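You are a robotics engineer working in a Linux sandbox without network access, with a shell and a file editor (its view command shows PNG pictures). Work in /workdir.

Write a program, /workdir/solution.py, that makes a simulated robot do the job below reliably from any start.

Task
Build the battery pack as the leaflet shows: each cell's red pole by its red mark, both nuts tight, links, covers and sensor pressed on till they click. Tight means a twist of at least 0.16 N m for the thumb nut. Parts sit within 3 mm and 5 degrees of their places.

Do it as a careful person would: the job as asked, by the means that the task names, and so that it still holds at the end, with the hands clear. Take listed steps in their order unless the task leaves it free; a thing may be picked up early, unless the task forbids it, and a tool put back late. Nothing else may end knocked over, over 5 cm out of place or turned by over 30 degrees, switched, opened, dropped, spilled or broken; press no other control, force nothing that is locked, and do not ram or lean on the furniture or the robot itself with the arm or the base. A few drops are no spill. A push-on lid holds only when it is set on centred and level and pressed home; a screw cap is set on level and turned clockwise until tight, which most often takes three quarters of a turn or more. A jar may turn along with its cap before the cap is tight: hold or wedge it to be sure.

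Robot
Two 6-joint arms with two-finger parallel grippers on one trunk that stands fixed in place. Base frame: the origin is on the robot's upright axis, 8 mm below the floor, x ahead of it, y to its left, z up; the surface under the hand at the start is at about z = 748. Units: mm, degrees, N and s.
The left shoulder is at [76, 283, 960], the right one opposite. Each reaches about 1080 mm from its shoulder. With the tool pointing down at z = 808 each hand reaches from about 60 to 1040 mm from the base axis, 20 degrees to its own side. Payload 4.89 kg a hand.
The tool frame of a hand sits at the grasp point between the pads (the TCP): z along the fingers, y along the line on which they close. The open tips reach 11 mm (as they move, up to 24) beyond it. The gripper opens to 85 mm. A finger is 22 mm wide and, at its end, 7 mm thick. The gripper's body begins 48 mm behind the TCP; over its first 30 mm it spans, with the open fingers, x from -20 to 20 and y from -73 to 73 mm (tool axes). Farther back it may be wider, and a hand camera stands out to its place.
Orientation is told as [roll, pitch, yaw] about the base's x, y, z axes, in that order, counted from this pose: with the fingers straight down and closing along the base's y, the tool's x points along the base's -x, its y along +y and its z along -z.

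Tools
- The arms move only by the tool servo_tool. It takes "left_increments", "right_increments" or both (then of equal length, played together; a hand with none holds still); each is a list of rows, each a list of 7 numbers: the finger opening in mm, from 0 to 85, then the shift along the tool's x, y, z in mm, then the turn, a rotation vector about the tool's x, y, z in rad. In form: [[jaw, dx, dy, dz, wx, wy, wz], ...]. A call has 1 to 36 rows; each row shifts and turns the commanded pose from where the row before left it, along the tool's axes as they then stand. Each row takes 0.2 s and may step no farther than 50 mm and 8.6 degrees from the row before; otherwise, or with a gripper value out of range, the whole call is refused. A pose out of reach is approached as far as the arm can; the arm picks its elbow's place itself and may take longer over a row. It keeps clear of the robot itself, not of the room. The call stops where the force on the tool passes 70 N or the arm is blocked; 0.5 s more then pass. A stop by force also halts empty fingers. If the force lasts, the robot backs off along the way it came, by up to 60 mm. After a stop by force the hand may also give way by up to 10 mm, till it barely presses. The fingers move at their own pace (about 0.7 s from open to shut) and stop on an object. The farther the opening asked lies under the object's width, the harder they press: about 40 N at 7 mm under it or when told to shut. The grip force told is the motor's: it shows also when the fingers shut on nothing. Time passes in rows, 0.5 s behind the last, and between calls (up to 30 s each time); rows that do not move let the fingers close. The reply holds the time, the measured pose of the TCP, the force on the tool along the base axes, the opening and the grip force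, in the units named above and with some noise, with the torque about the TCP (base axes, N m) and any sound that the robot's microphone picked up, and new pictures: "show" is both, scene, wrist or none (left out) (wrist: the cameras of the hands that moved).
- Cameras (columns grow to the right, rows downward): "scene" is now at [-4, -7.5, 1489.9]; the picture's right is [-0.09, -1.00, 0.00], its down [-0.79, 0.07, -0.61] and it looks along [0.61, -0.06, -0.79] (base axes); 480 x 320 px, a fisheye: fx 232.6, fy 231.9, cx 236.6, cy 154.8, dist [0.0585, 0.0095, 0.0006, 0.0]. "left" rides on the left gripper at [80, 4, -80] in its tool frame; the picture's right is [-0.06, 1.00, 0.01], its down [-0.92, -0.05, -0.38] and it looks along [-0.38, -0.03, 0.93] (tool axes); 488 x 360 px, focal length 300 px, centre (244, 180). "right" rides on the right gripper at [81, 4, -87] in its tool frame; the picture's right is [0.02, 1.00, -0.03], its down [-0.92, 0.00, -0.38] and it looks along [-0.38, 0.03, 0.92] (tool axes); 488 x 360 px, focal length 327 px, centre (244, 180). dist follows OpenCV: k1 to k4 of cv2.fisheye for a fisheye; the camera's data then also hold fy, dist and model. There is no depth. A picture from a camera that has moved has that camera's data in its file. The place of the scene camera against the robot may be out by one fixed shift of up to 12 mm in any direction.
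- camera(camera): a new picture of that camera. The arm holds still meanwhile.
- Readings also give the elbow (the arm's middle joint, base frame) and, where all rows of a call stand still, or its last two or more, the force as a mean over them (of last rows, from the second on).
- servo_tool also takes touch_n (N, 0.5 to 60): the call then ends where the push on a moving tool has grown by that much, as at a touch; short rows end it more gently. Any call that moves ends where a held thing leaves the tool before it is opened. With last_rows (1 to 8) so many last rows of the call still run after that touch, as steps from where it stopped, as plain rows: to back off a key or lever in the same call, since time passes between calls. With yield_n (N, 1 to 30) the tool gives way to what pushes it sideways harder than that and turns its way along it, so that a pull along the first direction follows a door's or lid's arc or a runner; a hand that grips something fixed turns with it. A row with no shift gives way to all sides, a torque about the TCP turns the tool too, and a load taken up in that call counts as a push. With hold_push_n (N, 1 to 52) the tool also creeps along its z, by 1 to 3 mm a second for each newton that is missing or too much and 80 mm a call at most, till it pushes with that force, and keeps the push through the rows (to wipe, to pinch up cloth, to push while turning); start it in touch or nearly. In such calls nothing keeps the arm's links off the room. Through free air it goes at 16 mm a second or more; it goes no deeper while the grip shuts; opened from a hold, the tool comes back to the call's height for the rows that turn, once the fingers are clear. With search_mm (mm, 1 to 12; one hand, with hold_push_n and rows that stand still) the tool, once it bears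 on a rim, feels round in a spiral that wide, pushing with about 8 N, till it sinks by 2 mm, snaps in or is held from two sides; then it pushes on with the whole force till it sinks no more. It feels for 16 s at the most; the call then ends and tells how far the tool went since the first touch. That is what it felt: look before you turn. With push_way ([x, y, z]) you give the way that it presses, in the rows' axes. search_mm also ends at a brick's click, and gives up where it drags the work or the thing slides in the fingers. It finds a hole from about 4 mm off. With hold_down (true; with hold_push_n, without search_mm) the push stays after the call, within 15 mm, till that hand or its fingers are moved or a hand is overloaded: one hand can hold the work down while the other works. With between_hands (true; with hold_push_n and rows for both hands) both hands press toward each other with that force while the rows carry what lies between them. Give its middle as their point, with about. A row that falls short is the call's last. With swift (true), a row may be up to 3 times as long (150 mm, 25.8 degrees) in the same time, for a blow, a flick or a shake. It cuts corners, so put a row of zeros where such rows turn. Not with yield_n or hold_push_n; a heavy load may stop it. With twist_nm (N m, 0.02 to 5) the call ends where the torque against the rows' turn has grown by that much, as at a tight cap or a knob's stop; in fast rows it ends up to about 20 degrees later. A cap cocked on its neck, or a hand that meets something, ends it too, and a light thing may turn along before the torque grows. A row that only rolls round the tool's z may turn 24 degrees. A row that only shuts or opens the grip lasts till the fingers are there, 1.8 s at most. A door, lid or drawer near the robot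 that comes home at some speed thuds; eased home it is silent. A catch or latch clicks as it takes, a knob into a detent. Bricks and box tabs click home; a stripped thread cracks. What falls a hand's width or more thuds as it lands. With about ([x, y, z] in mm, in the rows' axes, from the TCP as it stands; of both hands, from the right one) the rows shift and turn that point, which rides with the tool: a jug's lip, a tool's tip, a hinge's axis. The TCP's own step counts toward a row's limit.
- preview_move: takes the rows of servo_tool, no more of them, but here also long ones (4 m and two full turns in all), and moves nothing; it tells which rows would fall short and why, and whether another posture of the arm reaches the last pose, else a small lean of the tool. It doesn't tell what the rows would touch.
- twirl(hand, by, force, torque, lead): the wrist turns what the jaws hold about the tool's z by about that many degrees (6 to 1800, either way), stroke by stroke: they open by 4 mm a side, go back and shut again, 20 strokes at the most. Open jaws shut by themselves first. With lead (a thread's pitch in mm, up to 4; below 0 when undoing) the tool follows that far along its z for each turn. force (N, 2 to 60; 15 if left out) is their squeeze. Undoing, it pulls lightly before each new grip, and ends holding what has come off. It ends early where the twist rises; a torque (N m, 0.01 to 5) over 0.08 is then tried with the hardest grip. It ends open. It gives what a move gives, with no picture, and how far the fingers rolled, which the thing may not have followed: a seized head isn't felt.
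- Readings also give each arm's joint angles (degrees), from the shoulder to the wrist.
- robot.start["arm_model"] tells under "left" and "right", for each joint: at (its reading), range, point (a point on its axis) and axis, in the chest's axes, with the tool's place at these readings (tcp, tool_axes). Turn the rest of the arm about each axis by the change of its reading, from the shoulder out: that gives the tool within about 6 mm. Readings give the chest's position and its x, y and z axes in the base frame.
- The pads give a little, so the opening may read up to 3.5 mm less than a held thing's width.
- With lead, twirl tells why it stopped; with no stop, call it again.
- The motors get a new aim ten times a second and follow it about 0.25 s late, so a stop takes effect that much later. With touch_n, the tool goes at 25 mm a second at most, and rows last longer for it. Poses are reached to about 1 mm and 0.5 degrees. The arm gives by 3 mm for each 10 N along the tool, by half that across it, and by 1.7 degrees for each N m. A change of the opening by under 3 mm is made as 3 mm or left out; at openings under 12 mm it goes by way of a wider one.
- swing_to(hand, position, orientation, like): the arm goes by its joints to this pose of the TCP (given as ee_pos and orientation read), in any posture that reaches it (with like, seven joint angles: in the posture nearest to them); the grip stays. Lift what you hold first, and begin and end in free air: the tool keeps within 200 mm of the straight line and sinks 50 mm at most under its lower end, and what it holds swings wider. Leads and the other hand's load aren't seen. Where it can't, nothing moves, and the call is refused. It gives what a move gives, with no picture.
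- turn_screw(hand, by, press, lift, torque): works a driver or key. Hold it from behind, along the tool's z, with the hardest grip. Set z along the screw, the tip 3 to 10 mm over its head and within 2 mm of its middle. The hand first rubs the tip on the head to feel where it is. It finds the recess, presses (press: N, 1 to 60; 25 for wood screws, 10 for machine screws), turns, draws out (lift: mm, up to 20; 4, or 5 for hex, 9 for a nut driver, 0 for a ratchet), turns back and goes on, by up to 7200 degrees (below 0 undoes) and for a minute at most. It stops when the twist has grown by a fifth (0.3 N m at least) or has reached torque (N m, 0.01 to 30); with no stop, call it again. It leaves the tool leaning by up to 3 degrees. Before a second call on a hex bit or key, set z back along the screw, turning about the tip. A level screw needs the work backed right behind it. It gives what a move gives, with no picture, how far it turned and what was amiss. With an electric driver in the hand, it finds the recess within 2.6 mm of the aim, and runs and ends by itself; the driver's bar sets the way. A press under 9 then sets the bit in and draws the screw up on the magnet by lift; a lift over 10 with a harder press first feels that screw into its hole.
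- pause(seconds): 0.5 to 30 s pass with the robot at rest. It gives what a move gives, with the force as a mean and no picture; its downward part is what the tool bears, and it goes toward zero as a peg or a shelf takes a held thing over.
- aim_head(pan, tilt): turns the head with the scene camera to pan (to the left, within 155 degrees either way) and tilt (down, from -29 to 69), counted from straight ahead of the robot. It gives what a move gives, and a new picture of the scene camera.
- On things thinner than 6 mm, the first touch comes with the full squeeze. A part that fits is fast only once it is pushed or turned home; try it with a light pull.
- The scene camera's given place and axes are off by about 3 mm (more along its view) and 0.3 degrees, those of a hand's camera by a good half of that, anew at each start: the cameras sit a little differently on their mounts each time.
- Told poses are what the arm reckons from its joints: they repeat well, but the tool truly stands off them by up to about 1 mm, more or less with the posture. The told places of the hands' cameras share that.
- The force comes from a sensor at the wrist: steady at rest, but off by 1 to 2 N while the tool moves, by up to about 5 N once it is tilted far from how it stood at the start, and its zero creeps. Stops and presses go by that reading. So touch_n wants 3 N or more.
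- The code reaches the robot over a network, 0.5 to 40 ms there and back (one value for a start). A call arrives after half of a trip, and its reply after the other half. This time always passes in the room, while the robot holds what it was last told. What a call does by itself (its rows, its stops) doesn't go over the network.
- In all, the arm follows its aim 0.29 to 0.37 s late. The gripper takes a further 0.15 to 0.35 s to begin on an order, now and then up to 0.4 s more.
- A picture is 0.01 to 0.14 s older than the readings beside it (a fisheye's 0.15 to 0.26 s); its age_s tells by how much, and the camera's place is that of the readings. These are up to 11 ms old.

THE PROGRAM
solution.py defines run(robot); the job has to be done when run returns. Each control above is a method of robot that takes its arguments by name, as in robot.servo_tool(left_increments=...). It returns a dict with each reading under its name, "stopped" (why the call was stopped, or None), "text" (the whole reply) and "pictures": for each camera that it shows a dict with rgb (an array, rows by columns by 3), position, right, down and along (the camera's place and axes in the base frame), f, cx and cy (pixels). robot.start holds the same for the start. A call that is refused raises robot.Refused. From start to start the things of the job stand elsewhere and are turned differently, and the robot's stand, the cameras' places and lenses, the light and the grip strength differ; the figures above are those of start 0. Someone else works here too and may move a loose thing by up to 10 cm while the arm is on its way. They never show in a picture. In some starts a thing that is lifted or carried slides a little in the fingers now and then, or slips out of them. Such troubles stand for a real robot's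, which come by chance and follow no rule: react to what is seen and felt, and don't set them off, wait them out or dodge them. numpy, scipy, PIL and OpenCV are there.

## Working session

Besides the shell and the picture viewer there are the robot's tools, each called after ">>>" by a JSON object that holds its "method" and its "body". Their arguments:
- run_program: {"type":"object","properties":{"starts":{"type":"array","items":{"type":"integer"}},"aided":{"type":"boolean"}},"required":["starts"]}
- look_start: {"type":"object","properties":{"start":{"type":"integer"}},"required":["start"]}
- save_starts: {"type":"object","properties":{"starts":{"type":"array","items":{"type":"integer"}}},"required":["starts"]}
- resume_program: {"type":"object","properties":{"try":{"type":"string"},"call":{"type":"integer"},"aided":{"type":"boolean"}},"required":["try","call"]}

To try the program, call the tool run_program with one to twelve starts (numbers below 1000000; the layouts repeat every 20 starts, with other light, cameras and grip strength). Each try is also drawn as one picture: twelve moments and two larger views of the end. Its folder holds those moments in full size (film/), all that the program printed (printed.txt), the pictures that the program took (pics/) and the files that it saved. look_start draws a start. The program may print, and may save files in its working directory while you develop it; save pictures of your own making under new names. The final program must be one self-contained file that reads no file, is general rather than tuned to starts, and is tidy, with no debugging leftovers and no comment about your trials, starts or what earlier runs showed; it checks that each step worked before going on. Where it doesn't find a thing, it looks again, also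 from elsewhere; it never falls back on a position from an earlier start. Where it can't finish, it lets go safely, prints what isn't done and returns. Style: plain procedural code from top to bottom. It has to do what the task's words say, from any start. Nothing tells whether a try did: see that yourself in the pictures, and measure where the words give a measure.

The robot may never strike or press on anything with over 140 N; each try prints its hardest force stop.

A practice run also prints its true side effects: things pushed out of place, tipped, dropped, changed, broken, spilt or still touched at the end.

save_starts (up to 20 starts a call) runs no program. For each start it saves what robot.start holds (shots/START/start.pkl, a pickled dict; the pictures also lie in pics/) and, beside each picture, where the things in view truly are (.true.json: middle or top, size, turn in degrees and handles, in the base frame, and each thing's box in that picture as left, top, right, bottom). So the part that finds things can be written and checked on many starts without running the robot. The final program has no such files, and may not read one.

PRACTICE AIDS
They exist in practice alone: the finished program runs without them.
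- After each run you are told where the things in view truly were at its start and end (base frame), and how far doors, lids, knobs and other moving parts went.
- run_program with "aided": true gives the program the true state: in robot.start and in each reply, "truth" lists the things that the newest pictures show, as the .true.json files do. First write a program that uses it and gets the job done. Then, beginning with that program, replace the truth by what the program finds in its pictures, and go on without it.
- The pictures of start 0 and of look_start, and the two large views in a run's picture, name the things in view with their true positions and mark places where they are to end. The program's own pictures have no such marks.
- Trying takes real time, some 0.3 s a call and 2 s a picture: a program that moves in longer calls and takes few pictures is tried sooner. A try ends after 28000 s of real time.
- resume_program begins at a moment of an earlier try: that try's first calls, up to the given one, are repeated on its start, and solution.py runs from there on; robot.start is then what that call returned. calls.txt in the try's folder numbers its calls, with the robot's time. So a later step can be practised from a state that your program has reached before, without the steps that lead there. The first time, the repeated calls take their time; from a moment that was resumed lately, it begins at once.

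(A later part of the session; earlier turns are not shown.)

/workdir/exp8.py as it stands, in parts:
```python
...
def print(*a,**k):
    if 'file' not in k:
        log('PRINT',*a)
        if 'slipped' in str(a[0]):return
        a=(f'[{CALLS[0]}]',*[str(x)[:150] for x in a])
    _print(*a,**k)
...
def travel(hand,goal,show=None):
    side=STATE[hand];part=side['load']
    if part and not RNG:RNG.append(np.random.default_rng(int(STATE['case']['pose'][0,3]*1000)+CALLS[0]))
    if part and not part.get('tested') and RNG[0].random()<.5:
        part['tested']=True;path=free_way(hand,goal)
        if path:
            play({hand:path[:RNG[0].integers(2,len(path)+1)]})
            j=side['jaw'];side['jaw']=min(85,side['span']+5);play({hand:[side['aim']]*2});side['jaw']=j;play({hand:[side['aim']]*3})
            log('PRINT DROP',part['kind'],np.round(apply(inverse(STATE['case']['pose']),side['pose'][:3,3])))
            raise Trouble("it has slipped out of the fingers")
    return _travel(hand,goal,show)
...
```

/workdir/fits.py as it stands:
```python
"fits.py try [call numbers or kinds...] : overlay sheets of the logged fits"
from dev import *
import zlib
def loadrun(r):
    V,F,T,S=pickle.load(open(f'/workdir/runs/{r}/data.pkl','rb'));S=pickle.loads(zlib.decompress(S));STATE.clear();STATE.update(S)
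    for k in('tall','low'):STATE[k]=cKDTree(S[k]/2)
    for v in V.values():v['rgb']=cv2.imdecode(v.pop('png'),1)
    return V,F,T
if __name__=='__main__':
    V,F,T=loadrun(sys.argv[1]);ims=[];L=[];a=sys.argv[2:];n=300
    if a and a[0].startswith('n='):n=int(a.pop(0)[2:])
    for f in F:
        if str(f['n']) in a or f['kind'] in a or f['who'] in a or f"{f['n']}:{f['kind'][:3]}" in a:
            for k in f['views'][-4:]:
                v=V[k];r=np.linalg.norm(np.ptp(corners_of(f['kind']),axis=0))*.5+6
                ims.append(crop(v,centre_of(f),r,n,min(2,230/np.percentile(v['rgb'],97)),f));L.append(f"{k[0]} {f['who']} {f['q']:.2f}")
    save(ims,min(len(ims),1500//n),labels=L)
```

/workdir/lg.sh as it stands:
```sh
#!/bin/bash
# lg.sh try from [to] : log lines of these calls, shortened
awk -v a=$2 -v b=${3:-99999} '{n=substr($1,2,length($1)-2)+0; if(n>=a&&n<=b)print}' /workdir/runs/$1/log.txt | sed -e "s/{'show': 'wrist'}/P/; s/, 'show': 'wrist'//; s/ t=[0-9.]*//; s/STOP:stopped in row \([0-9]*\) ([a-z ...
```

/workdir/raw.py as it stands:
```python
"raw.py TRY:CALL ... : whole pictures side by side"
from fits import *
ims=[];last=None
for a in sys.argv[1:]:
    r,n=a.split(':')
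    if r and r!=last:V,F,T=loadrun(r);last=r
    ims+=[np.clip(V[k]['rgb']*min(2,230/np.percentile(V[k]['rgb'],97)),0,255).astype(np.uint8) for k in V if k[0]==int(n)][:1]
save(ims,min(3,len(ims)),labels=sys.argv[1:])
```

>>> {"method": "run_program", "body": {"starts": [121,125,126,131,134,137], "aided": true}}

```text
start 121: the program ran to its end; ended at 2858 s after 707 calls; force stops 0; side effects: none; picture: runs/037_start121/film.png
truly, at the start (base frame, mm): prismatic cell middle [495.0, 101.0, 773.0], turned 120.0 degrees; prismatic cell middle [640.0, 245.0, 773.0], turned -154.0 degrees; prismatic cell middle [574.0, 218.0, 773.0], turned 62.0 degrees; prismatic cell middle [719.0, 415.0, 773.0], turned 102.0 degrees; heat barrier middle [733.0, 331.0, 764.0], turned -86.0 degrees; heat barrier middle [736.0, 291.0, 764.0], turned -86.0 degrees; heat barrier middle [738.0, 247.0, 764.0], turned -86.0 degrees; top frame middle [565.0, -300.0, 733.0], turned -78.0 degrees; thumb nut middle [755.0, -153.0, 737.0], turned -56.0 degrees; thumb nut middle [719.0, -288.0, 737.0], turned 11.0 degrees; cell link middle [814.0, -352.0, 737.0], turned -131.0 degrees; cell link middle [869.0, -129.0, 737.0], turned -56.0 degrees; cell link middle [824.0, -273.0, 737.0], turned -45.0 degrees; pole cover middle [733.0, -74.0, 738.0], turned -62.0 degrees; pole cover middle [734.0, -196.0, 738.0], turned -57.0 degrees; temperature sensor middle [765.0, 41.0, 736.0], turned -179.0 degrees
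truly, at the end (base frame, mm): prismatic cell middle [647.0, 48.0, 777.0], turned -86.0 degrees; prismatic cell middle [648.0, 19.0, 777.0], turned 93.0 degrees; prismatic cell middle [650.0, -11.0, 777.0], turned -86.0 degrees; prismatic cell middle [651.0, -41.0, 777.0], turned 94.0 degrees; heat barrier middle [651.0, -27.0, 770.0], turned 94.0 degrees; heat barrier middle [649.0, 3.0, 770.0], turned -86.0 degrees; heat barrier middle [648.0, 33.0, 770.0], turned -86.0 degrees; top frame middle [649.0, 3.0, 808.0], turned -87.0 degrees; thumb nut middle [644.0, 79.0, 818.0], turned -35.0 degrees; thumb nut middle [654.0, -72.0, 818.0], turned -78.0 degrees; cell link middle [634.0, 2.0, 819.0], turned 93.0 degrees; cell link middle [662.0, 34.0, 819.0], turned 93.0 degrees; cell link middle [665.0, -26.0, 819.0], turned 93.0 degrees; pole cover middle [631.0, 47.0, 821.0], turned -60.0 degrees; pole cover middle [636.0, -43.0, 821.0], turned -177.0 degrees; temperature sensor middle [664.0, 4.0, 819.0], turned 177.0 degrees
[115] barrier: it is not where it was
[588] sensor: it is not to be seen
[707] the pack is built

start 125: the program ran to its end; ended at 2732 s after 671 calls; force stops 0; side effects: pk barrier0 was dropped, not set down; picture: runs/037_start125/film.png
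truly, at the start (base frame, mm): prismatic cell middle [701.0, 141.0, 774.0], turned 110.0 degrees; prismatic cell middle [531.0, 391.0, 774.0], turned -114.0 degrees; prismatic cell middle [527.0, 314.0, 774.0], turned 58.0 degrees; prismatic cell middle [572.0, 459.0, 774.0], turned -153.0 degrees; heat barrier middle [696.0, 374.0, 765.0], turned -86.0 degrees; heat barrier middle [699.0, 331.0, 765.0], turned -86.0 degrees; heat barrier middle [702.0, 288.0, 765.0], turned -86.0 degrees; top frame middle [501.0, -127.0, 733.0], turned -66.0 degrees; thumb nut middle [601.0, -129.0, 738.0], turned -45.0 degrees; thumb nut middle [799.0, -245.0, 738.0], turned -153.0 degrees; cell link middle [766.0, -71.0, 737.0], turned 74.0 degrees; cell link middle [832.0, -97.0, 737.0], turned -110.0 degrees; cell link middle [743.0, -182.0, 737.0], turned -76.0 degrees; pole cover middle [727.0, -129.0, 738.0], turned 166.0 degrees; pole cover middle [762.0, -272.0, 738.0], turned -149.0 degrees; temperature sensor middle [794.0, -9.0, 736.0], turned -99.0 degrees
truly, at the end (base frame, mm): prismatic cell middle [609.0, 91.0, 778.0], turned -86.0 degrees; prismatic cell middle [610.0, 61.0, 778.0], turned 94.0 degrees; prismatic cell middle [612.0, 30.0, 778.0], turned -86.0 degrees; prismatic cell middle [614.0, 0.0, 778.0], turned 94.0 degrees; heat barrier middle [614.0, 15.0, 771.0], turned -86.0 degrees; heat barrier middle [612.0, 45.0, 771.0], turned -86.0 degrees; heat barrier middle [610.0, 76.0, 771.0], turned -86.0 degrees; top frame middle [612.0, 46.0, 810.0], turned -87.0 degrees; thumb nut middle [607.0, 122.0, 820.0], turned 103.0 degrees; thumb nut middle [617.0, -32.0, 820.0], turned 2.0 degrees; cell link middle [625.0, 77.0, 821.0], turned -87.0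 degrees; cell link middle [597.0, 45.0, 821.0], turned 94.0 degrees; cell link middle [629.0, 16.0, 821.0], turned -86.0 degrees; pole cover middle [594.0, 90.0, 823.0], turned 157.0 degrees; pole cover middle [599.0, -1.0, 823.0], turned -60.0 degrees; temperature sensor middle [627.0, 47.0, 821.0], turned 18.0 degrees
[671] the pack is built

start 126: the program ran to its end; ended at 2118 s after 442 calls; force stops 0; side effects: none; picture: runs/037_start126/film.png
truly, at the start (base frame, mm): prismatic cell middle [718.0, 179.0, 790.0], turned -20.0 degrees; prismatic cell middle [773.0, 167.0, 790.0], turned 150.0 degrees; prismatic cell middle [558.0, 204.0, 790.0], turned 83.0 degrees; prismatic cell middle [671.0, 330.0, 790.0], turned -2.0 degrees; heat barrier middle [860.0, 313.0, 780.0], turned -94.0 degrees; heat barrier middle [857.0, 271.0, 780.0], turned -94.0 degrees; heat barrier middle [854.0, 228.0, 780.0], turned -94.0 degrees; top frame middle [624.0, -222.0, 750.0], turned -73.0 degrees; thumb nut middle [902.0, -278.0, 754.0], turned -88.0 degrees; thumb nut middle [856.0, -436.0, 754.0], turned 37.0 degrees; cell link middle [823.0, -42.0, 753.0], turned -63.0 degrees; cell link middle [747.0, -309.0, 753.0], turned -158.0 degrees; pole cover middle [883.0, -238.0, 754.0], turned -25.0 degrees; pole cover middle [838.0, -143.0, 754.0], turned -47.0 degrees; pack case middle [732.0, -1.0, 790.0], turned -94.0 degrees
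truly, at the end (base frame, mm): prismatic cell middle [718.0, 179.0, 790.0], turned -20.0 degrees; prismatic cell middle [773.0, 167.0, 790.0], turned 150.0 degrees; prismatic cell middle [558.0, 204.0, 790.0], turned 83.0 degrees; prismatic cell middle [671.0, 330.0, 790.0], turned -2.0 degrees; heat barrier middle [733.0, -2.0, 786.0], turned -93.0 degrees; heat barrier middle [778.0, 96.0, 773.0], turned -135.0 degrees; heat barrier middle [734.0, 28.0, 786.0], turned -94.0 degrees; top frame middle [624.0, -222.0, 750.0], turned -73.0 degrees; thumb nut middle [902.0, -278.0, 754.0], turned -88.0 degrees; thumb nut middle [856.0, -436.0, 754.0], turned 37.0 degrees; cell link middle [928.0, -343.0, 753.0], turned -60.0 degrees; cell link middle [823.0, -42.0, 753.0], turned -63.0 degrees; cell link middle [747.0, -309.0, 753.0], turned -158.0 degrees; pole cover middle [883.0, -238.0, 754.0], turned -25.0 degrees; pole cover middle [838.0, -143.0, 754.0], turned -47.0 degrees; temperature sensor middle [863.0, -61.0, 766.0], turned -94.0 degrees
[72] barrier: no hand gets at it
[150] barrier: it does not go into its seat
[233] barrier: it does not go into its seat
[314] barrier: it does not go into its seat
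[329] barrier: it is not where it was
[376] barrier: no hand gets at it
[381] barrier: no hand gets at it
[386] barrier: no hand gets at it
[391] barrier: no hand gets at it
[396] barrier: no hand gets at it
[401] barrier: no hand gets at it
[406] barrier: no hand gets at it
[411] barrier: no hand gets at it
[416] barrier: no hand gets at it
[421] barrier: no hand gets at it
[426] barrier: no hand gets at it
[431] barrier: no hand gets at it
[436] barrier: no hand gets at it
[441] barrier: no hand gets at it
[441] FAILED barrier
[442] not done: barrier, cell, cell, cell, cell, frame, nut, nut, link, link, link, sensor, red cover, black cover

start 131: the program ran to its end; ended at 3082 s after 747 calls; force stops 1, the hardest at 90 N; side effects: none; picture: runs/037_start131/film.png
truly, at the start (base frame, mm): prismatic cell middle [452.0, 90.0, 785.0], turned -108.0 degrees; prismatic cell middle [594.0, 173.0, 785.0], turned 27.0 degrees; prismatic cell middle [476.0, 196.0, 785.0], turned 99.0 degrees; prismatic cell middle [408.0, 266.0, 785.0], turned 14.0 degrees; heat barrier middle [643.0, 340.0, 776.0], turned -87.0 degrees; heat barrier middle [645.0, 295.0, 776.0], turned -87.0 degrees; heat barrier middle [648.0, 251.0, 776.0], turned -87.0 degrees; top frame middle [473.0, -261.0, 743.0], turned -76.0 degrees; thumb nut middle [478.0, -57.0, 747.0], turned 13.0 degrees; thumb nut middle [700.0, -219.0, 747.0], turned 118.0 degrees; cell link middle [677.0, -149.0, 747.0], turned -128.0 degrees; cell link middle [742.0, -181.0, 748.0], turned -85.0 degrees; cell link middle [786.0, -237.0, 747.0], turned -82.0 degrees; pole cover middle [620.0, -333.0, 748.0], turned 13.0 degrees; pole cover middle [684.0, -383.0, 748.0], turned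 -9.0 degrees; temperature sensor middle [636.0, -26.0, 746.0], turned -102.0 degrees
truly, at the end (base frame, mm): prismatic cell middle [553.0, 57.0, 789.0], turned -87.0 degrees; prismatic cell middle [557.0, -7.0, 789.0], turned -86.0 degrees; prismatic cell middle [555.0, 25.0, 789.0], turned 93.0 degrees; prismatic cell middle [559.0, -38.0, 789.0], turned 93.0 degrees; heat barrier middle [557.0, -23.0, 781.0], turned -86.0 degrees; heat barrier middle [555.0, 9.0, 781.0], turned -87.0 degrees; heat barrier middle [553.0, 41.0, 781.0], turned -87.0 degrees; top frame middle [556.0, 9.0, 823.0], turned -87.0 degrees; thumb nut middle [551.0, 89.0, 833.0], turned 178.0 degrees; thumb nut middle [560.0, -71.0, 833.0], turned -174.0 degrees; cell link middle [570.0, 41.0, 834.0], turned -87.0 degrees; cell link middle [574.0, -22.0, 834.0], turned -88.0 degrees; cell link middle [540.0, 8.0, 834.0], turned 93.0 degrees; pole cover middle [538.0, 55.0, 836.0], turned -177.0 degrees; pole cover middle [543.0, -40.0, 836.0], turned -114.0 degrees; temperature sensor middle [572.0, 10.0, 834.0], turned 153.0 degrees
[75] barrier: the fingers met something on their way to it
[80] barrier: the fingers stand 15.3 mm apart, which does not fit the part
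[91] barrier: the fingers met something on their way to it
[96] barrier: the fingers met something on their way to it
[101] barrier: the fingers stand 13.6 mm apart, which does not fit the part
[110] barrier: the fingers stand 29.9 mm apart, which does not fit the part
[119] barrier: the fingers met something on their way to it
[124] barrier: the fingers stand 2.7 mm apart, which does not fit the part
[666] red cover: no hand gets at it
[672] red cover: it is not where it was
[747] the pack is built

start 134: the program ran to its end; ended at 2639 s after 667 calls; force stops 0; side effects: none; picture: runs/037_start134/film.png
truly, at the start (base frame, mm): prismatic cell middle [489.0, -64.0, 790.0], turned -49.0 degrees; prismatic cell middle [560.0, 42.0, 790.0], turned 173.0 degrees; prismatic cell middle [538.0, 197.0, 790.0], turned 110.0 degrees; prismatic cell middle [471.0, 242.0, 790.0], turned -161.0 degrees; heat barrier middle [766.0, 172.0, 780.0], turned -97.0 degrees; heat barrier middle [761.0, 131.0, 780.0], turned -97.0 degrees; heat barrier middle [756.0, 89.0, 780.0], turned -97.0 degrees; top frame middle [515.0, -360.0, 759.0], turned -135.0 degrees; thumb nut middle [747.0, -303.0, 754.0], turned 98.0 degrees; thumb nut middle [712.0, -393.0, 754.0], turned -108.0 degrees; cell link middle [686.0, -187.0, 755.0], turned -115.0 degrees; cell link middle [652.0, -420.0, 753.0], turned -115.0 degrees; cell link middle [572.0, -565.0, 753.0], turned -176.0 degrees; pole cover middle [672.0, -483.0, 754.0], turned -90.0 degrees; pole cover middle [654.0, -559.0, 754.0], turned 77.0 degrees; temperature sensor middle [705.0, -248.0, 752.0], turned -125.0 degrees
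truly, at the end (base frame, mm): prismatic cell middle [629.0, -90.0, 793.0], turned -97.0 degrees; prismatic cell middle [621.0, -149.0, 793.0], turned -97.0 degrees; prismatic cell middle [625.0, -120.0, 793.0], turned 83.0 degrees; prismatic cell middle [617.0, -179.0, 793.0], turned 83.0 degrees; heat barrier middle [619.0, -164.0, 786.0], turned -97.0 degrees; heat barrier middle [623.0, -134.0, 786.0], turned -97.0 degrees; heat barrier middle [627.0, -105.0, 786.0], turned -97.0 degrees; top frame middle [624.0, -135.0, 824.0], turned -97.0 degrees; thumb nut middle [633.0, -60.0, 834.0], turned -119.0 degrees; thumb nut middle [614.0, -209.0, 834.0], turned -91.0 degrees; cell link middle [642.0, -107.0, 835.0], turned -97.0 degrees; cell link middle [635.0, -166.0, 835.0], turned 83.0 degrees; cell link middle [609.0, -133.0, 835.0], turned 83.0 degrees; pole cover middle [615.0, -89.0, 837.0], turned 172.0 degrees; pole cover middle [603.0, -177.0, 837.0], turned 146.0 degrees; temperature sensor middle [639.0, -137.0, 835.0], turned 56.0 degrees
[667] the pack is built

start 137: the program ran to its end; ended at 3176 s after 738 calls; force stops 0; side effects: none; picture: runs/037_start137/film.png
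truly, at the start (base frame, mm): prismatic cell middle [657.0, 24.0, 791.0], turned 105.0 degrees; prismatic cell middle [483.0, 193.0, 791.0], turned -71.0 degrees; prismatic cell middle [534.0, 278.0, 791.0], turned 107.0 degrees; prismatic cell middle [517.0, 404.0, 791.0], turned -12.0 degrees; heat barrier middle [666.0, 293.0, 782.0], turned -91.0 degrees; heat barrier middle [666.0, 249.0, 782.0], turned -91.0 degrees; heat barrier middle [665.0, 206.0, 782.0], turned -91.0 degrees; top frame middle [441.0, -190.0, 750.0], turned -88.0 degrees; thumb nut middle [634.0, -68.0, 754.0], turned 74.0 degrees; thumb nut middle [628.0, -226.0, 754.0], turned 89.0 degrees; cell link middle [763.0, -91.0, 754.0], turned 27.0 degrees; cell link middle [766.0, -172.0, 755.0], turned -64.0 degrees; cell link middle [683.0, -382.0, 754.0], turned -91.0 degrees; pole cover middle [674.0, -297.0, 755.0], turned 31.0 degrees; pole cover middle [787.0, -324.0, 755.0], turned 38.0 degrees; temperature sensor middle [590.0, -170.0, 753.0], turned -167.0 degrees
truly, at the end (base frame, mm): prismatic cell middle [558.0, 17.0, 795.0], turned -91.0 degrees; prismatic cell middle [557.0, -45.0, 795.0], turned -91.0 degrees; prismatic cell middle [558.0, -14.0, 795.0], turned 89.0 degrees; prismatic cell middle [557.0, -76.0, 795.0], turned 89.0 degrees; heat barrier middle [556.0, -60.0, 788.0], turned -91.0 degrees; heat barrier middle [557.0, -29.0, 788.0], turned -91.0 degrees; heat barrier middle [558.0, 2.0, 788.0], turned -91.0 degrees; top frame middle [558.0, -30.0, 828.0], turned -91.0 degrees; thumb nut middle [559.0, 49.0, 838.0], turned 53.0 degrees; thumb nut middle [556.0, -108.0, 838.0], turned -40.0 degrees; cell link middle [574.0, 1.0, 839.0], turned -91.0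 degrees; cell link middle [573.0, -61.0, 839.0], turned -91.0 degrees; cell link middle [543.0, -30.0, 839.0], turned 90.0 degrees; pole cover middle [543.0, 17.0, 841.0], turned 178.0 degrees; pole cover middle [542.0, -76.0, 841.0], turned 180.0 degrees; temperature sensor middle [574.0, -30.0, 839.0], turned -10.0 degrees
[493] link: it is not where it was
[738] the pack is built
```

```bash
cd /workdir; for r in runs/037*; do echo $r $(grep -c DROP $r/log.txt) $(grep -c "left the tool" $r/log.txt) $(grep -c leant $r/log.txt); grep DROP $r/log.txt | tr '\n' ' ' | sed 's/PRINT DROP//g; s/  */ /g'; echo; done; cat ev.sh; ./ev.sh 037_start126 40 385 | cut -c1-150 | grep -v "fit take\|where case\|fit insert" | head -120
```

```text
runs/037_start121 8 3 0
[49] barrier [-237. 105. 122.] [89] barrier [-157. 56. 189.] [184] cell [-388. 74. 132.] [239] frame [ 298. -102. 73.] [428] link [ 13. -149. 148.] [466] link [ 120. -125. 82.] [522] sensor [-20. 80. 143.] [682] black cover [ 31. 17. 175.] 
runs/037_start125 11 0 0
[65] barrier [-23. 9. 190.] [132] barrier [ 31. 1. 190.] [162] cell [-172. -43. 188.] [195] cell [-272. -44. 188.] [258] frame [ 1. -0. 133.] [275] nut [-27. -5. 147.] [451] link [ 33. -134. 52.] [503] link [ 90. 104. 174.] [570] sensor [ 0. 15. 159.] [594] red cover [333. 114. 121.] [645] black cover [ 91. 42. 176.] 
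runs/037_start126 2 1 0
[63] barrier [-109. 40. 188.] [84] barrier [-23. 8. 189.] 
runs/037_start131 10 1 0
[64] barrier [-233. 88. 192.] [190] cell [ 16. -0. 169.] [205] cell [-145. -53. 189.] [237] cell [-264. -135. 189.] [279] frame [110. -40. 140.] [462] link [ 11. -137. 75.] [507] link [ 31. 16. 148.] [528] link [119. 72. 173.] [592] sensor [ 24. -119. 151.] [656] red cover [293. 130. 176.] 
runs/037_start134 10 2 0
[49] barrier [-30. -0. 168.] [93] cell [-47. -35. 187.] [152] cell [-319. -124. 142.] [182] cell [-122. -82. 188.] [226] frame [ -0. -0. 130.] [242] nut [154. 141. 117.] [480] link [217. 46. 145.] [522] link [158. -20. 144.] [571] sensor [ 84. 104. 85.] [626] red cover [202. 20. 144.] 
runs/037_start137 9 0 0
[98] cell [-51. 52. 189.] [160] cell [-103. -38. 188.] [248] frame [ 161. -114. 118.] [293] nut [129. 97. 121.] [481] link [ 45. 84. 142.] [564] link [ 25. -96. 147.] [616] link [ -0. -33. 141.] [641] sensor [ 76. 86. 143.] [726] black cover [-47. -32. 146.] 
#!/bin/bash
# ev.sh try from [to] : only the events
W=400 ./lg.sh $1 $2 $3 | grep " plan \|PRINT\| lies \| where \|STOP\|WAY\|leant\| new \|fit take\|fit hold\|out of reach" | grep -v "tighten\|where case\|where frame.*tilt 0.0\|where holder" | sed -e 's/ F \[.*STOP:stopped in row/ STOP/; s/ moved \[[^]]*\]\( \[[^]]*\]\)\?//; s/on_edge //' | cut -c1-${W:-130}
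[40] where barrier 0.71 at [854.28 229.4 751.24] yaw -94.0 tilt 2.3
[40] plan barrier left lean 2 fuss 0 cost 0 case [734.55 28.65 757.01]
[47] fit hold barrier 0.87 at [735.13 28.2 803.84]
[54] where barrier 0.90 at [857.16 271.45 751.21] yaw 86.0 tilt 1.4
[54] plan barrier left lean 1 fuss 0 cost 0 case [732.45 -0.65 756.89]
[63] PRINT DROP barrier [-109. 40. 188.]
[63] PRINT barrier: it has slipped out of the fingers
[70] new barrier [778 97 774]2.12 [863 -82 785]0.81 [853 294 811]0.67
[72] lies barrier 0.66 lead 0.41 at [788.39 106.03 747.82] z axis [-0.33 -0.33 0.88]
[72] plan barrier left lean 34 fuss 20 cost 2115 case [732.57 -1.14 757.06]
[72] PRINT barrier: no hand gets at it
[75] where barrier 0.69 at [860.01 313.29 750.98] yaw 85.8 tilt 1.1
[75] plan barrier left lean 1 fuss 0 cost 0 case [732.57 -1.14 757.06]
[84] PRINT DROP barrier [-23. 8. 189.]
[84] PRINT barrier: it has slipped out of the fingers
[90] new barrier [573 32 776]1.71
[92] lies barrier 0.43 lead 0.06 at [573.86 33.02 743.81] z axis [0. 0. 1.]
[94] lies barrier 0.40 lead 0.03 at [574.06 33.03 743.96] z axis [0. 0. 1.]
[99] new barrier [575 31 775]1.79
[120] new barrier
[120] plan barrier right lean 0 fuss 0 cost 3 case [732.4 -0.91 757.11]
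[128] fit hold barrier 0.88 at [732.39 -2.33 805.1 ]
[131] fit hold barrier 0.89 at [731.71 -2.23 782.36]
[134] fit hold barrier 0.67 at [731.75 -1.52 782.76]
[138] fit hold barrier 0.75 at [731.7 -1.01 783.06]
[141] fit hold barrier 0.83 at [723.49 -6.7 782.06]
[147] fit hold barrier 0.68 at [731.1 -3.1 784.06]
[150] fit hold barrier 0.78 at [724.27 0.79 782.34]
[150] PRINT barrier: it does not go into its seat
[154] fit hold barrier 0.65 at [574.72 32.55 772.41]
[161] where barrier 0.38 at [572.39 33.16 742.71] yaw -93.4 tilt 1.5
[161] lies barrier 0.35 lead 0.00 at [603.88 29.66 774.38] z axis [-1. 0.06 0. ]
[163] where barrier 0.33 at [574.28 33.03 742.8 ] yaw -93.4 tilt 1.3
[163] lies barrier 0.31 lead 0.10 at [573.67 31.74 742.82] z axis [0. 0. 1.]
[167] new barrier [574 30 776]1.50
[169] lies barrier 0.45 lead 0.12 at [573.55 31.75 742.97] z axis [0. 0. 1.]
[171] lies barrier 0.44 lead 0.13 at [572.55 31.76 743. ] z axis [0. 0. 1.]
[177] new barrier [575 31 777]1.65 [848 -50 780]0.60
[180] lies barrier 0.10 lead 0.09 at [894.25 -16.82 777.43] z axis [-0.6 -0.8 0. ]
[202] new barrier
[202] plan barrier right lean 0 fuss 0 cost 3 case [731.55 -2.43 756.35]
[211] fit hold barrier 0.89 at [732.09 -1.88 803.6 ]
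[214] fit hold barrier 0.85 at [731.28 -1.84 779.28]
[217] fit hold barrier 0.84 at [730.65 -2.41 779.09]
[221] fit hold barrier 0.89 at [731.03 -0.8 780.67]
[224] fit hold barrier 0.78 at [727.9 1.01 780.72]
[230] fit hold barrier 0.91 at [730.58 -2.56 782.34]
[233] fit hold barrier 0.72 at [727.01 -1.59 777.4 ]
[233] PRINT barrier: it does not go into its seat
[237] fit hold barrier 0.51 at [571.05 30.87 771.12]
[244] where barrier 0.31 at [571.2 32.26 743.03] yaw -92.2 tilt 1.3
[244] lies barrier 0.29 lead 0.07 at [571.32 30.84 743.15] z axis [0. 0. 1.]
[246] where barrier 0.33 at [571.81 29.11 743.2 ] yaw -92.4 tilt 1.7
[246] lies barrier 0.32 lead 0.09 at [572.49 30.91 743.22] z axis [0. 0. 1.]
[250] new barrier [573 30 777]1.50
[252] lies barrier 0.46 lead 0.19 at [572.17 30.88 743.27] z axis [0. 0. 1.]
[254] lies barrier 0.41 lead 0.10 at [571.26 31. 743.34] z axis [0. 0. 1.]
[260] new barrier [574 30 777]1.62 [849 -58 774]0.66
[262] lies barrier 0.20 lead 0.01 at [ 856.73 -117.54 763.14] z axis [-0.1 0.91 0.41]
[264] lies barrier 0.04 lead 0.00 at [884.97 -67.97 747.13] z axis [0. 0. 1.]
[286] new barrier [1226 269 786]1.20
[286] plan barrier right lean 0 fuss 0 cost 3 case [731.04 -1.85 756.48]
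[293] fit hold barrier 0.85 at [732.39 -2.08 806.76]
[296] fit hold barrier 0.63 at [731.68 -1.73 783. ]
[299] fit hold barrier 0.63 at [734.05 -1.59 782.88]
[305] fit hold barrier 0.81 at [731.09 -0.42 782.73]
[308] fit hold barrier 0.82 at [731.69 -1.51 779.52]
[311] fit hold barrier 0.80 at [731.48 -2.78 783.02]
[314] fit hold barrier 0.80 at [732.39 -4.17 780.55]
[314] PRINT barrier: it does not go into its seat
[317] fit hold barrier 0.62 at [568.47 30.22 776.11]
[323] where barrier 0.42 at [570.63 32.3 742.79] yaw 88.0 tilt 1.6
[323] lies barrier 0.36 lead 0.02 at [571.08 30.64 742.89] z axis [0. 0. 1.]
[325] where barrier 0.40 at [570.78 32.24 742.85] yaw 87.9 tilt 1.4
[325] lies barrier 0.36 lead 0.12 at [571.96 30.7 742.89] z axis [0. 0. 1.]
[325] plan barrier right lean 1 fuss 0 cost 3 case [731.28 -1.88 756.13]
[329] PRINT barrier: it is not where it was
[331] where barrier 0.44 at [570.6 32.35 742.92] yaw 88.1 tilt 1.4
[331] lies barrier 0.42 lead 0.01 at [602.69 29.66 774.87] z axis [-1. 0.04 0. ]
[333] where barrier 0.42 at [570.75 32.31 742.96] yaw 88.0 tilt 1.3
[333] lies barrier 0.36 lead 0.04 at [571.66 30.88 743.01] z axis [0. 0. 1.]
[333] plan barrier right lean 1 fuss 0 cost 48 case [731.63 -3.22 756.48]
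[342] travel>travel>follow r 36 [682.7,7.2,928.8] STOP 24 (right hand): the held thing left the tool; the commanded pose is now th
[342] PRINT barrier: it has slipped out of the fingers
[348] new barrier [666 9 777]1.86
[350] lies barrier 0.53 lead 0.44 at [665.11 9.41 746.78] z axis [0. 0. 1.]
[353] lies barrier 0.49 lead 0.44 at [665.17 9.42 746.82] z axis [0. 0. 1.]
[357] new barrier [667 8 779]1.71 [884 -68 769]0.60
[357] plan barrier right lean 0 fuss 0 cost 1 case [731.66 -3.4 756.43]
[364] fit hold barrier 0.92 at [731.6 -3.76 808.43]
[367] fit hold barrier 0.70 at [730.83 -3.17 786.76]
[368] carry>insert r 4 {'hold_push_n': 10,'search_mm': 2,'push_way': [-0.008726535498373933,-0.0,0.9999619230641711]} [732.7,-2.9,
[374] where barrier 0.48 at [788.05 104.85 746.69] yaw -134.6 tilt 28.8
[374] lies barrier 0.47 lead 0.31 at [788.13 104.76 746.77] z axis [-0.34 -0.34 0.88]
[376] where barrier 0.41 at [787.8 105.6 746.85] yaw -135.6 tilt 28.8
[376] lies barrier 0.42 lead 0.20 at [787.9 105.42 747.02] z axis [-0.34 -0.34 0.88]
[376] plan barrier left lean 35 fuss 20 cost 2129 case [728.84 -32.75 756.57]
[376] plan barrier left lean 35 fuss 20 cost 2129 case [728.84 -32.75 756.57]
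[376] plan barrier left lean 35 fuss 20 cost 2129 case [728.84 -32.75 756.57]
[376] plan barrier left lean 35 fuss 20 cost 2129 case [728.84 -32.75 756.57]
[376] plan barrier left lean 35 fuss 20 cost 2129 case [728.84 -32.75 756.57]
[376] plan barrier left lean 35 fuss 20 cost 2129 case [728.84 -32.75 756.57]
[376] plan barrier left lean 35 fuss 20 cost 2129 case [728.84 -32.75 756.57]
[376] PRINT barrier: no hand gets at it
[379] where barrier 0.43 at [787.66 105.38 746.91] yaw -134.7 tilt 28.7
[379] lies barrier 0.38 lead 0.28 at [789.58 103.59 746.95] z axis [-0.37 -0.32 0.87]
[381] where barrier 0.43 at [787.83 105.75 747.16] yaw -135.2 tilt 28.9
[381] lies barrier 0.43 lead 0.20 at [787.82 105.71 747.17] z axis [-0.34 -0.34 0.88]
[381] plan barrier left lean 35 fuss 20 cost 2130 case [728.84 -32.75 756.57]
[381] plan barrier left lean 35 fuss 20 cost 2130 case [728.84 -32.75 756.57]
[381] plan barrier left lean 35 fuss 20 cost 2130 case [728.84 -32.75 756.57]
[381] plan barrier left lean 35 fuss 20 cost 2130 case [728.84 -32.75 756.57]
[381] plan barrier left lean 35 fuss 20 cost 2130 case [728.84 -32.75 756.57]
[381] plan barrier left lean 35 fuss 20 cost 2130 case [728.84 -32.75 756.57]
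[381] plan barrier left lean 35 fuss 20 cost 2130 case [728.84 -32.75 756.57]
[381] plan barrier left lean 35 fuss 20 cost 2130 case [728.84 -32.75 756.57]
[381] plan barrier left lean 35 fuss 20 cost 2130 case [728.84 -32.75 756.57]
[381] plan barrier left lean 35 fuss 20 cost 2130 case [728.84 -32.75 756.57]
[381] plan barrier left lean 35 fuss 20 cost 2130 case [728.84 -32.75 756.57]
[381] plan barrier left lean 35 fuss 20 cost 2130 case [728.84 -32.75 756.57]
```

```bash
cd /workdir && python raw.py 037_start126:71 :72 :91 :92 :128 :131 :373 :374 :364 && python - <<'EOF'
from fits import *
V,F,T=loadrun('037_start126')
for n,t in T:
    if n in(62,72,92,119,122,128,131,160,364,374):print(n,[(x['name'][:6],x['centre'],x.get('yaw'),x.get('tilt')) for x in t if x['name'] in('heat barrier','pack case')])
EOF
```

```text
62 [('heat b', [860.0, 313.0, 780.0], -94.0, 2), ('heat b', [778.0, 96.0, 774.0], -135.0, 28), ('heat b', [735.0, 28.0, 786.0], -94.0, 0), ('pack c', [732.0, -1.0, 790.0], -94.0, 0)]
72 [('heat b', [860.0, 313.0, 780.0], -94.0, 2), ('heat b', [778.0, 96.0, 774.0], -135.0, 28), ('heat b', [735.0, 28.0, 786.0], -94.0, 0), ('pack c', [732.0, -1.0, 790.0], -94.0, 0)]
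92 [('heat b', [574.0, 33.0, 775.0], -94.0, 90), ('heat b', [778.0, 96.0, 774.0], -135.0, 28), ('heat b', [735.0, 28.0, 786.0], -94.0, 0), ('pack c', [732.0, -1.0, 790.0], -94.0, 0)]
119 [('heat b', [574.0, 33.0, 775.0], -94.0, 90), ('heat b', [778.0, 96.0, 774.0], -135.0, 28), ('heat b', [735.0, 28.0, 786.0], -94.0, 0)]
122 [('heat b', [574.0, 33.0, 775.0], -94.0, 90), ('heat b', [778.0, 96.0, 774.0], -135.0, 28), ('heat b', [735.0, 28.0, 786.0], -94.0, 0), ('pack c', [732.0, -1.0, 790.0], -94.0, 0)]
128 [('heat b', [733.0, -2.0, 840.0], 86.0, 90), ('heat b', [778.0, 96.0, 774.0], -135.0, 28), ('heat b', [735.0, 28.0, 786.0], -94.0, 0), ('pack c', [732.0, -1.0, 790.0], -94.0, 0)]
131 [('heat b', [732.0, -2.0, 817.0], 86.0, 89), ('heat b', [778.0, 96.0, 774.0], -135.0, 28), ('heat b', [735.0, 28.0, 786.0], -94.0, 0), ('pack c', [732.0, -1.0, 790.0], -94.0, 0)]
160 [('heat b', [574.0, 33.0, 775.0], -94.0, 90), ('heat b', [778.0, 96.0, 774.0], -135.0, 28), ('heat b', [734.0, 29.0, 786.0], -94.0, 0), ('pack c', [732.0, -1.0, 790.0], -94.0, 0)]
364 [('heat b', [732.0, -3.0, 840.0], -94.0, 180), ('heat b', [778.0, 96.0, 773.0], -135.0, 29), ('heat b', [734.0, 28.0, 786.0], -94.0, 0), ('pack c', [731.0, -2.0, 790.0], -94.0, 0)]
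374 [('heat b', [733.0, -2.0, 786.0], -93.0, 180), ('heat b', [778.0, 96.0, 773.0], -135.0, 29), ('heat b', [734.0, 28.0, 786.0], -94.0, 0), ('pack c', [732.0, -2.0, 790.0], -94.0, 0)]
```

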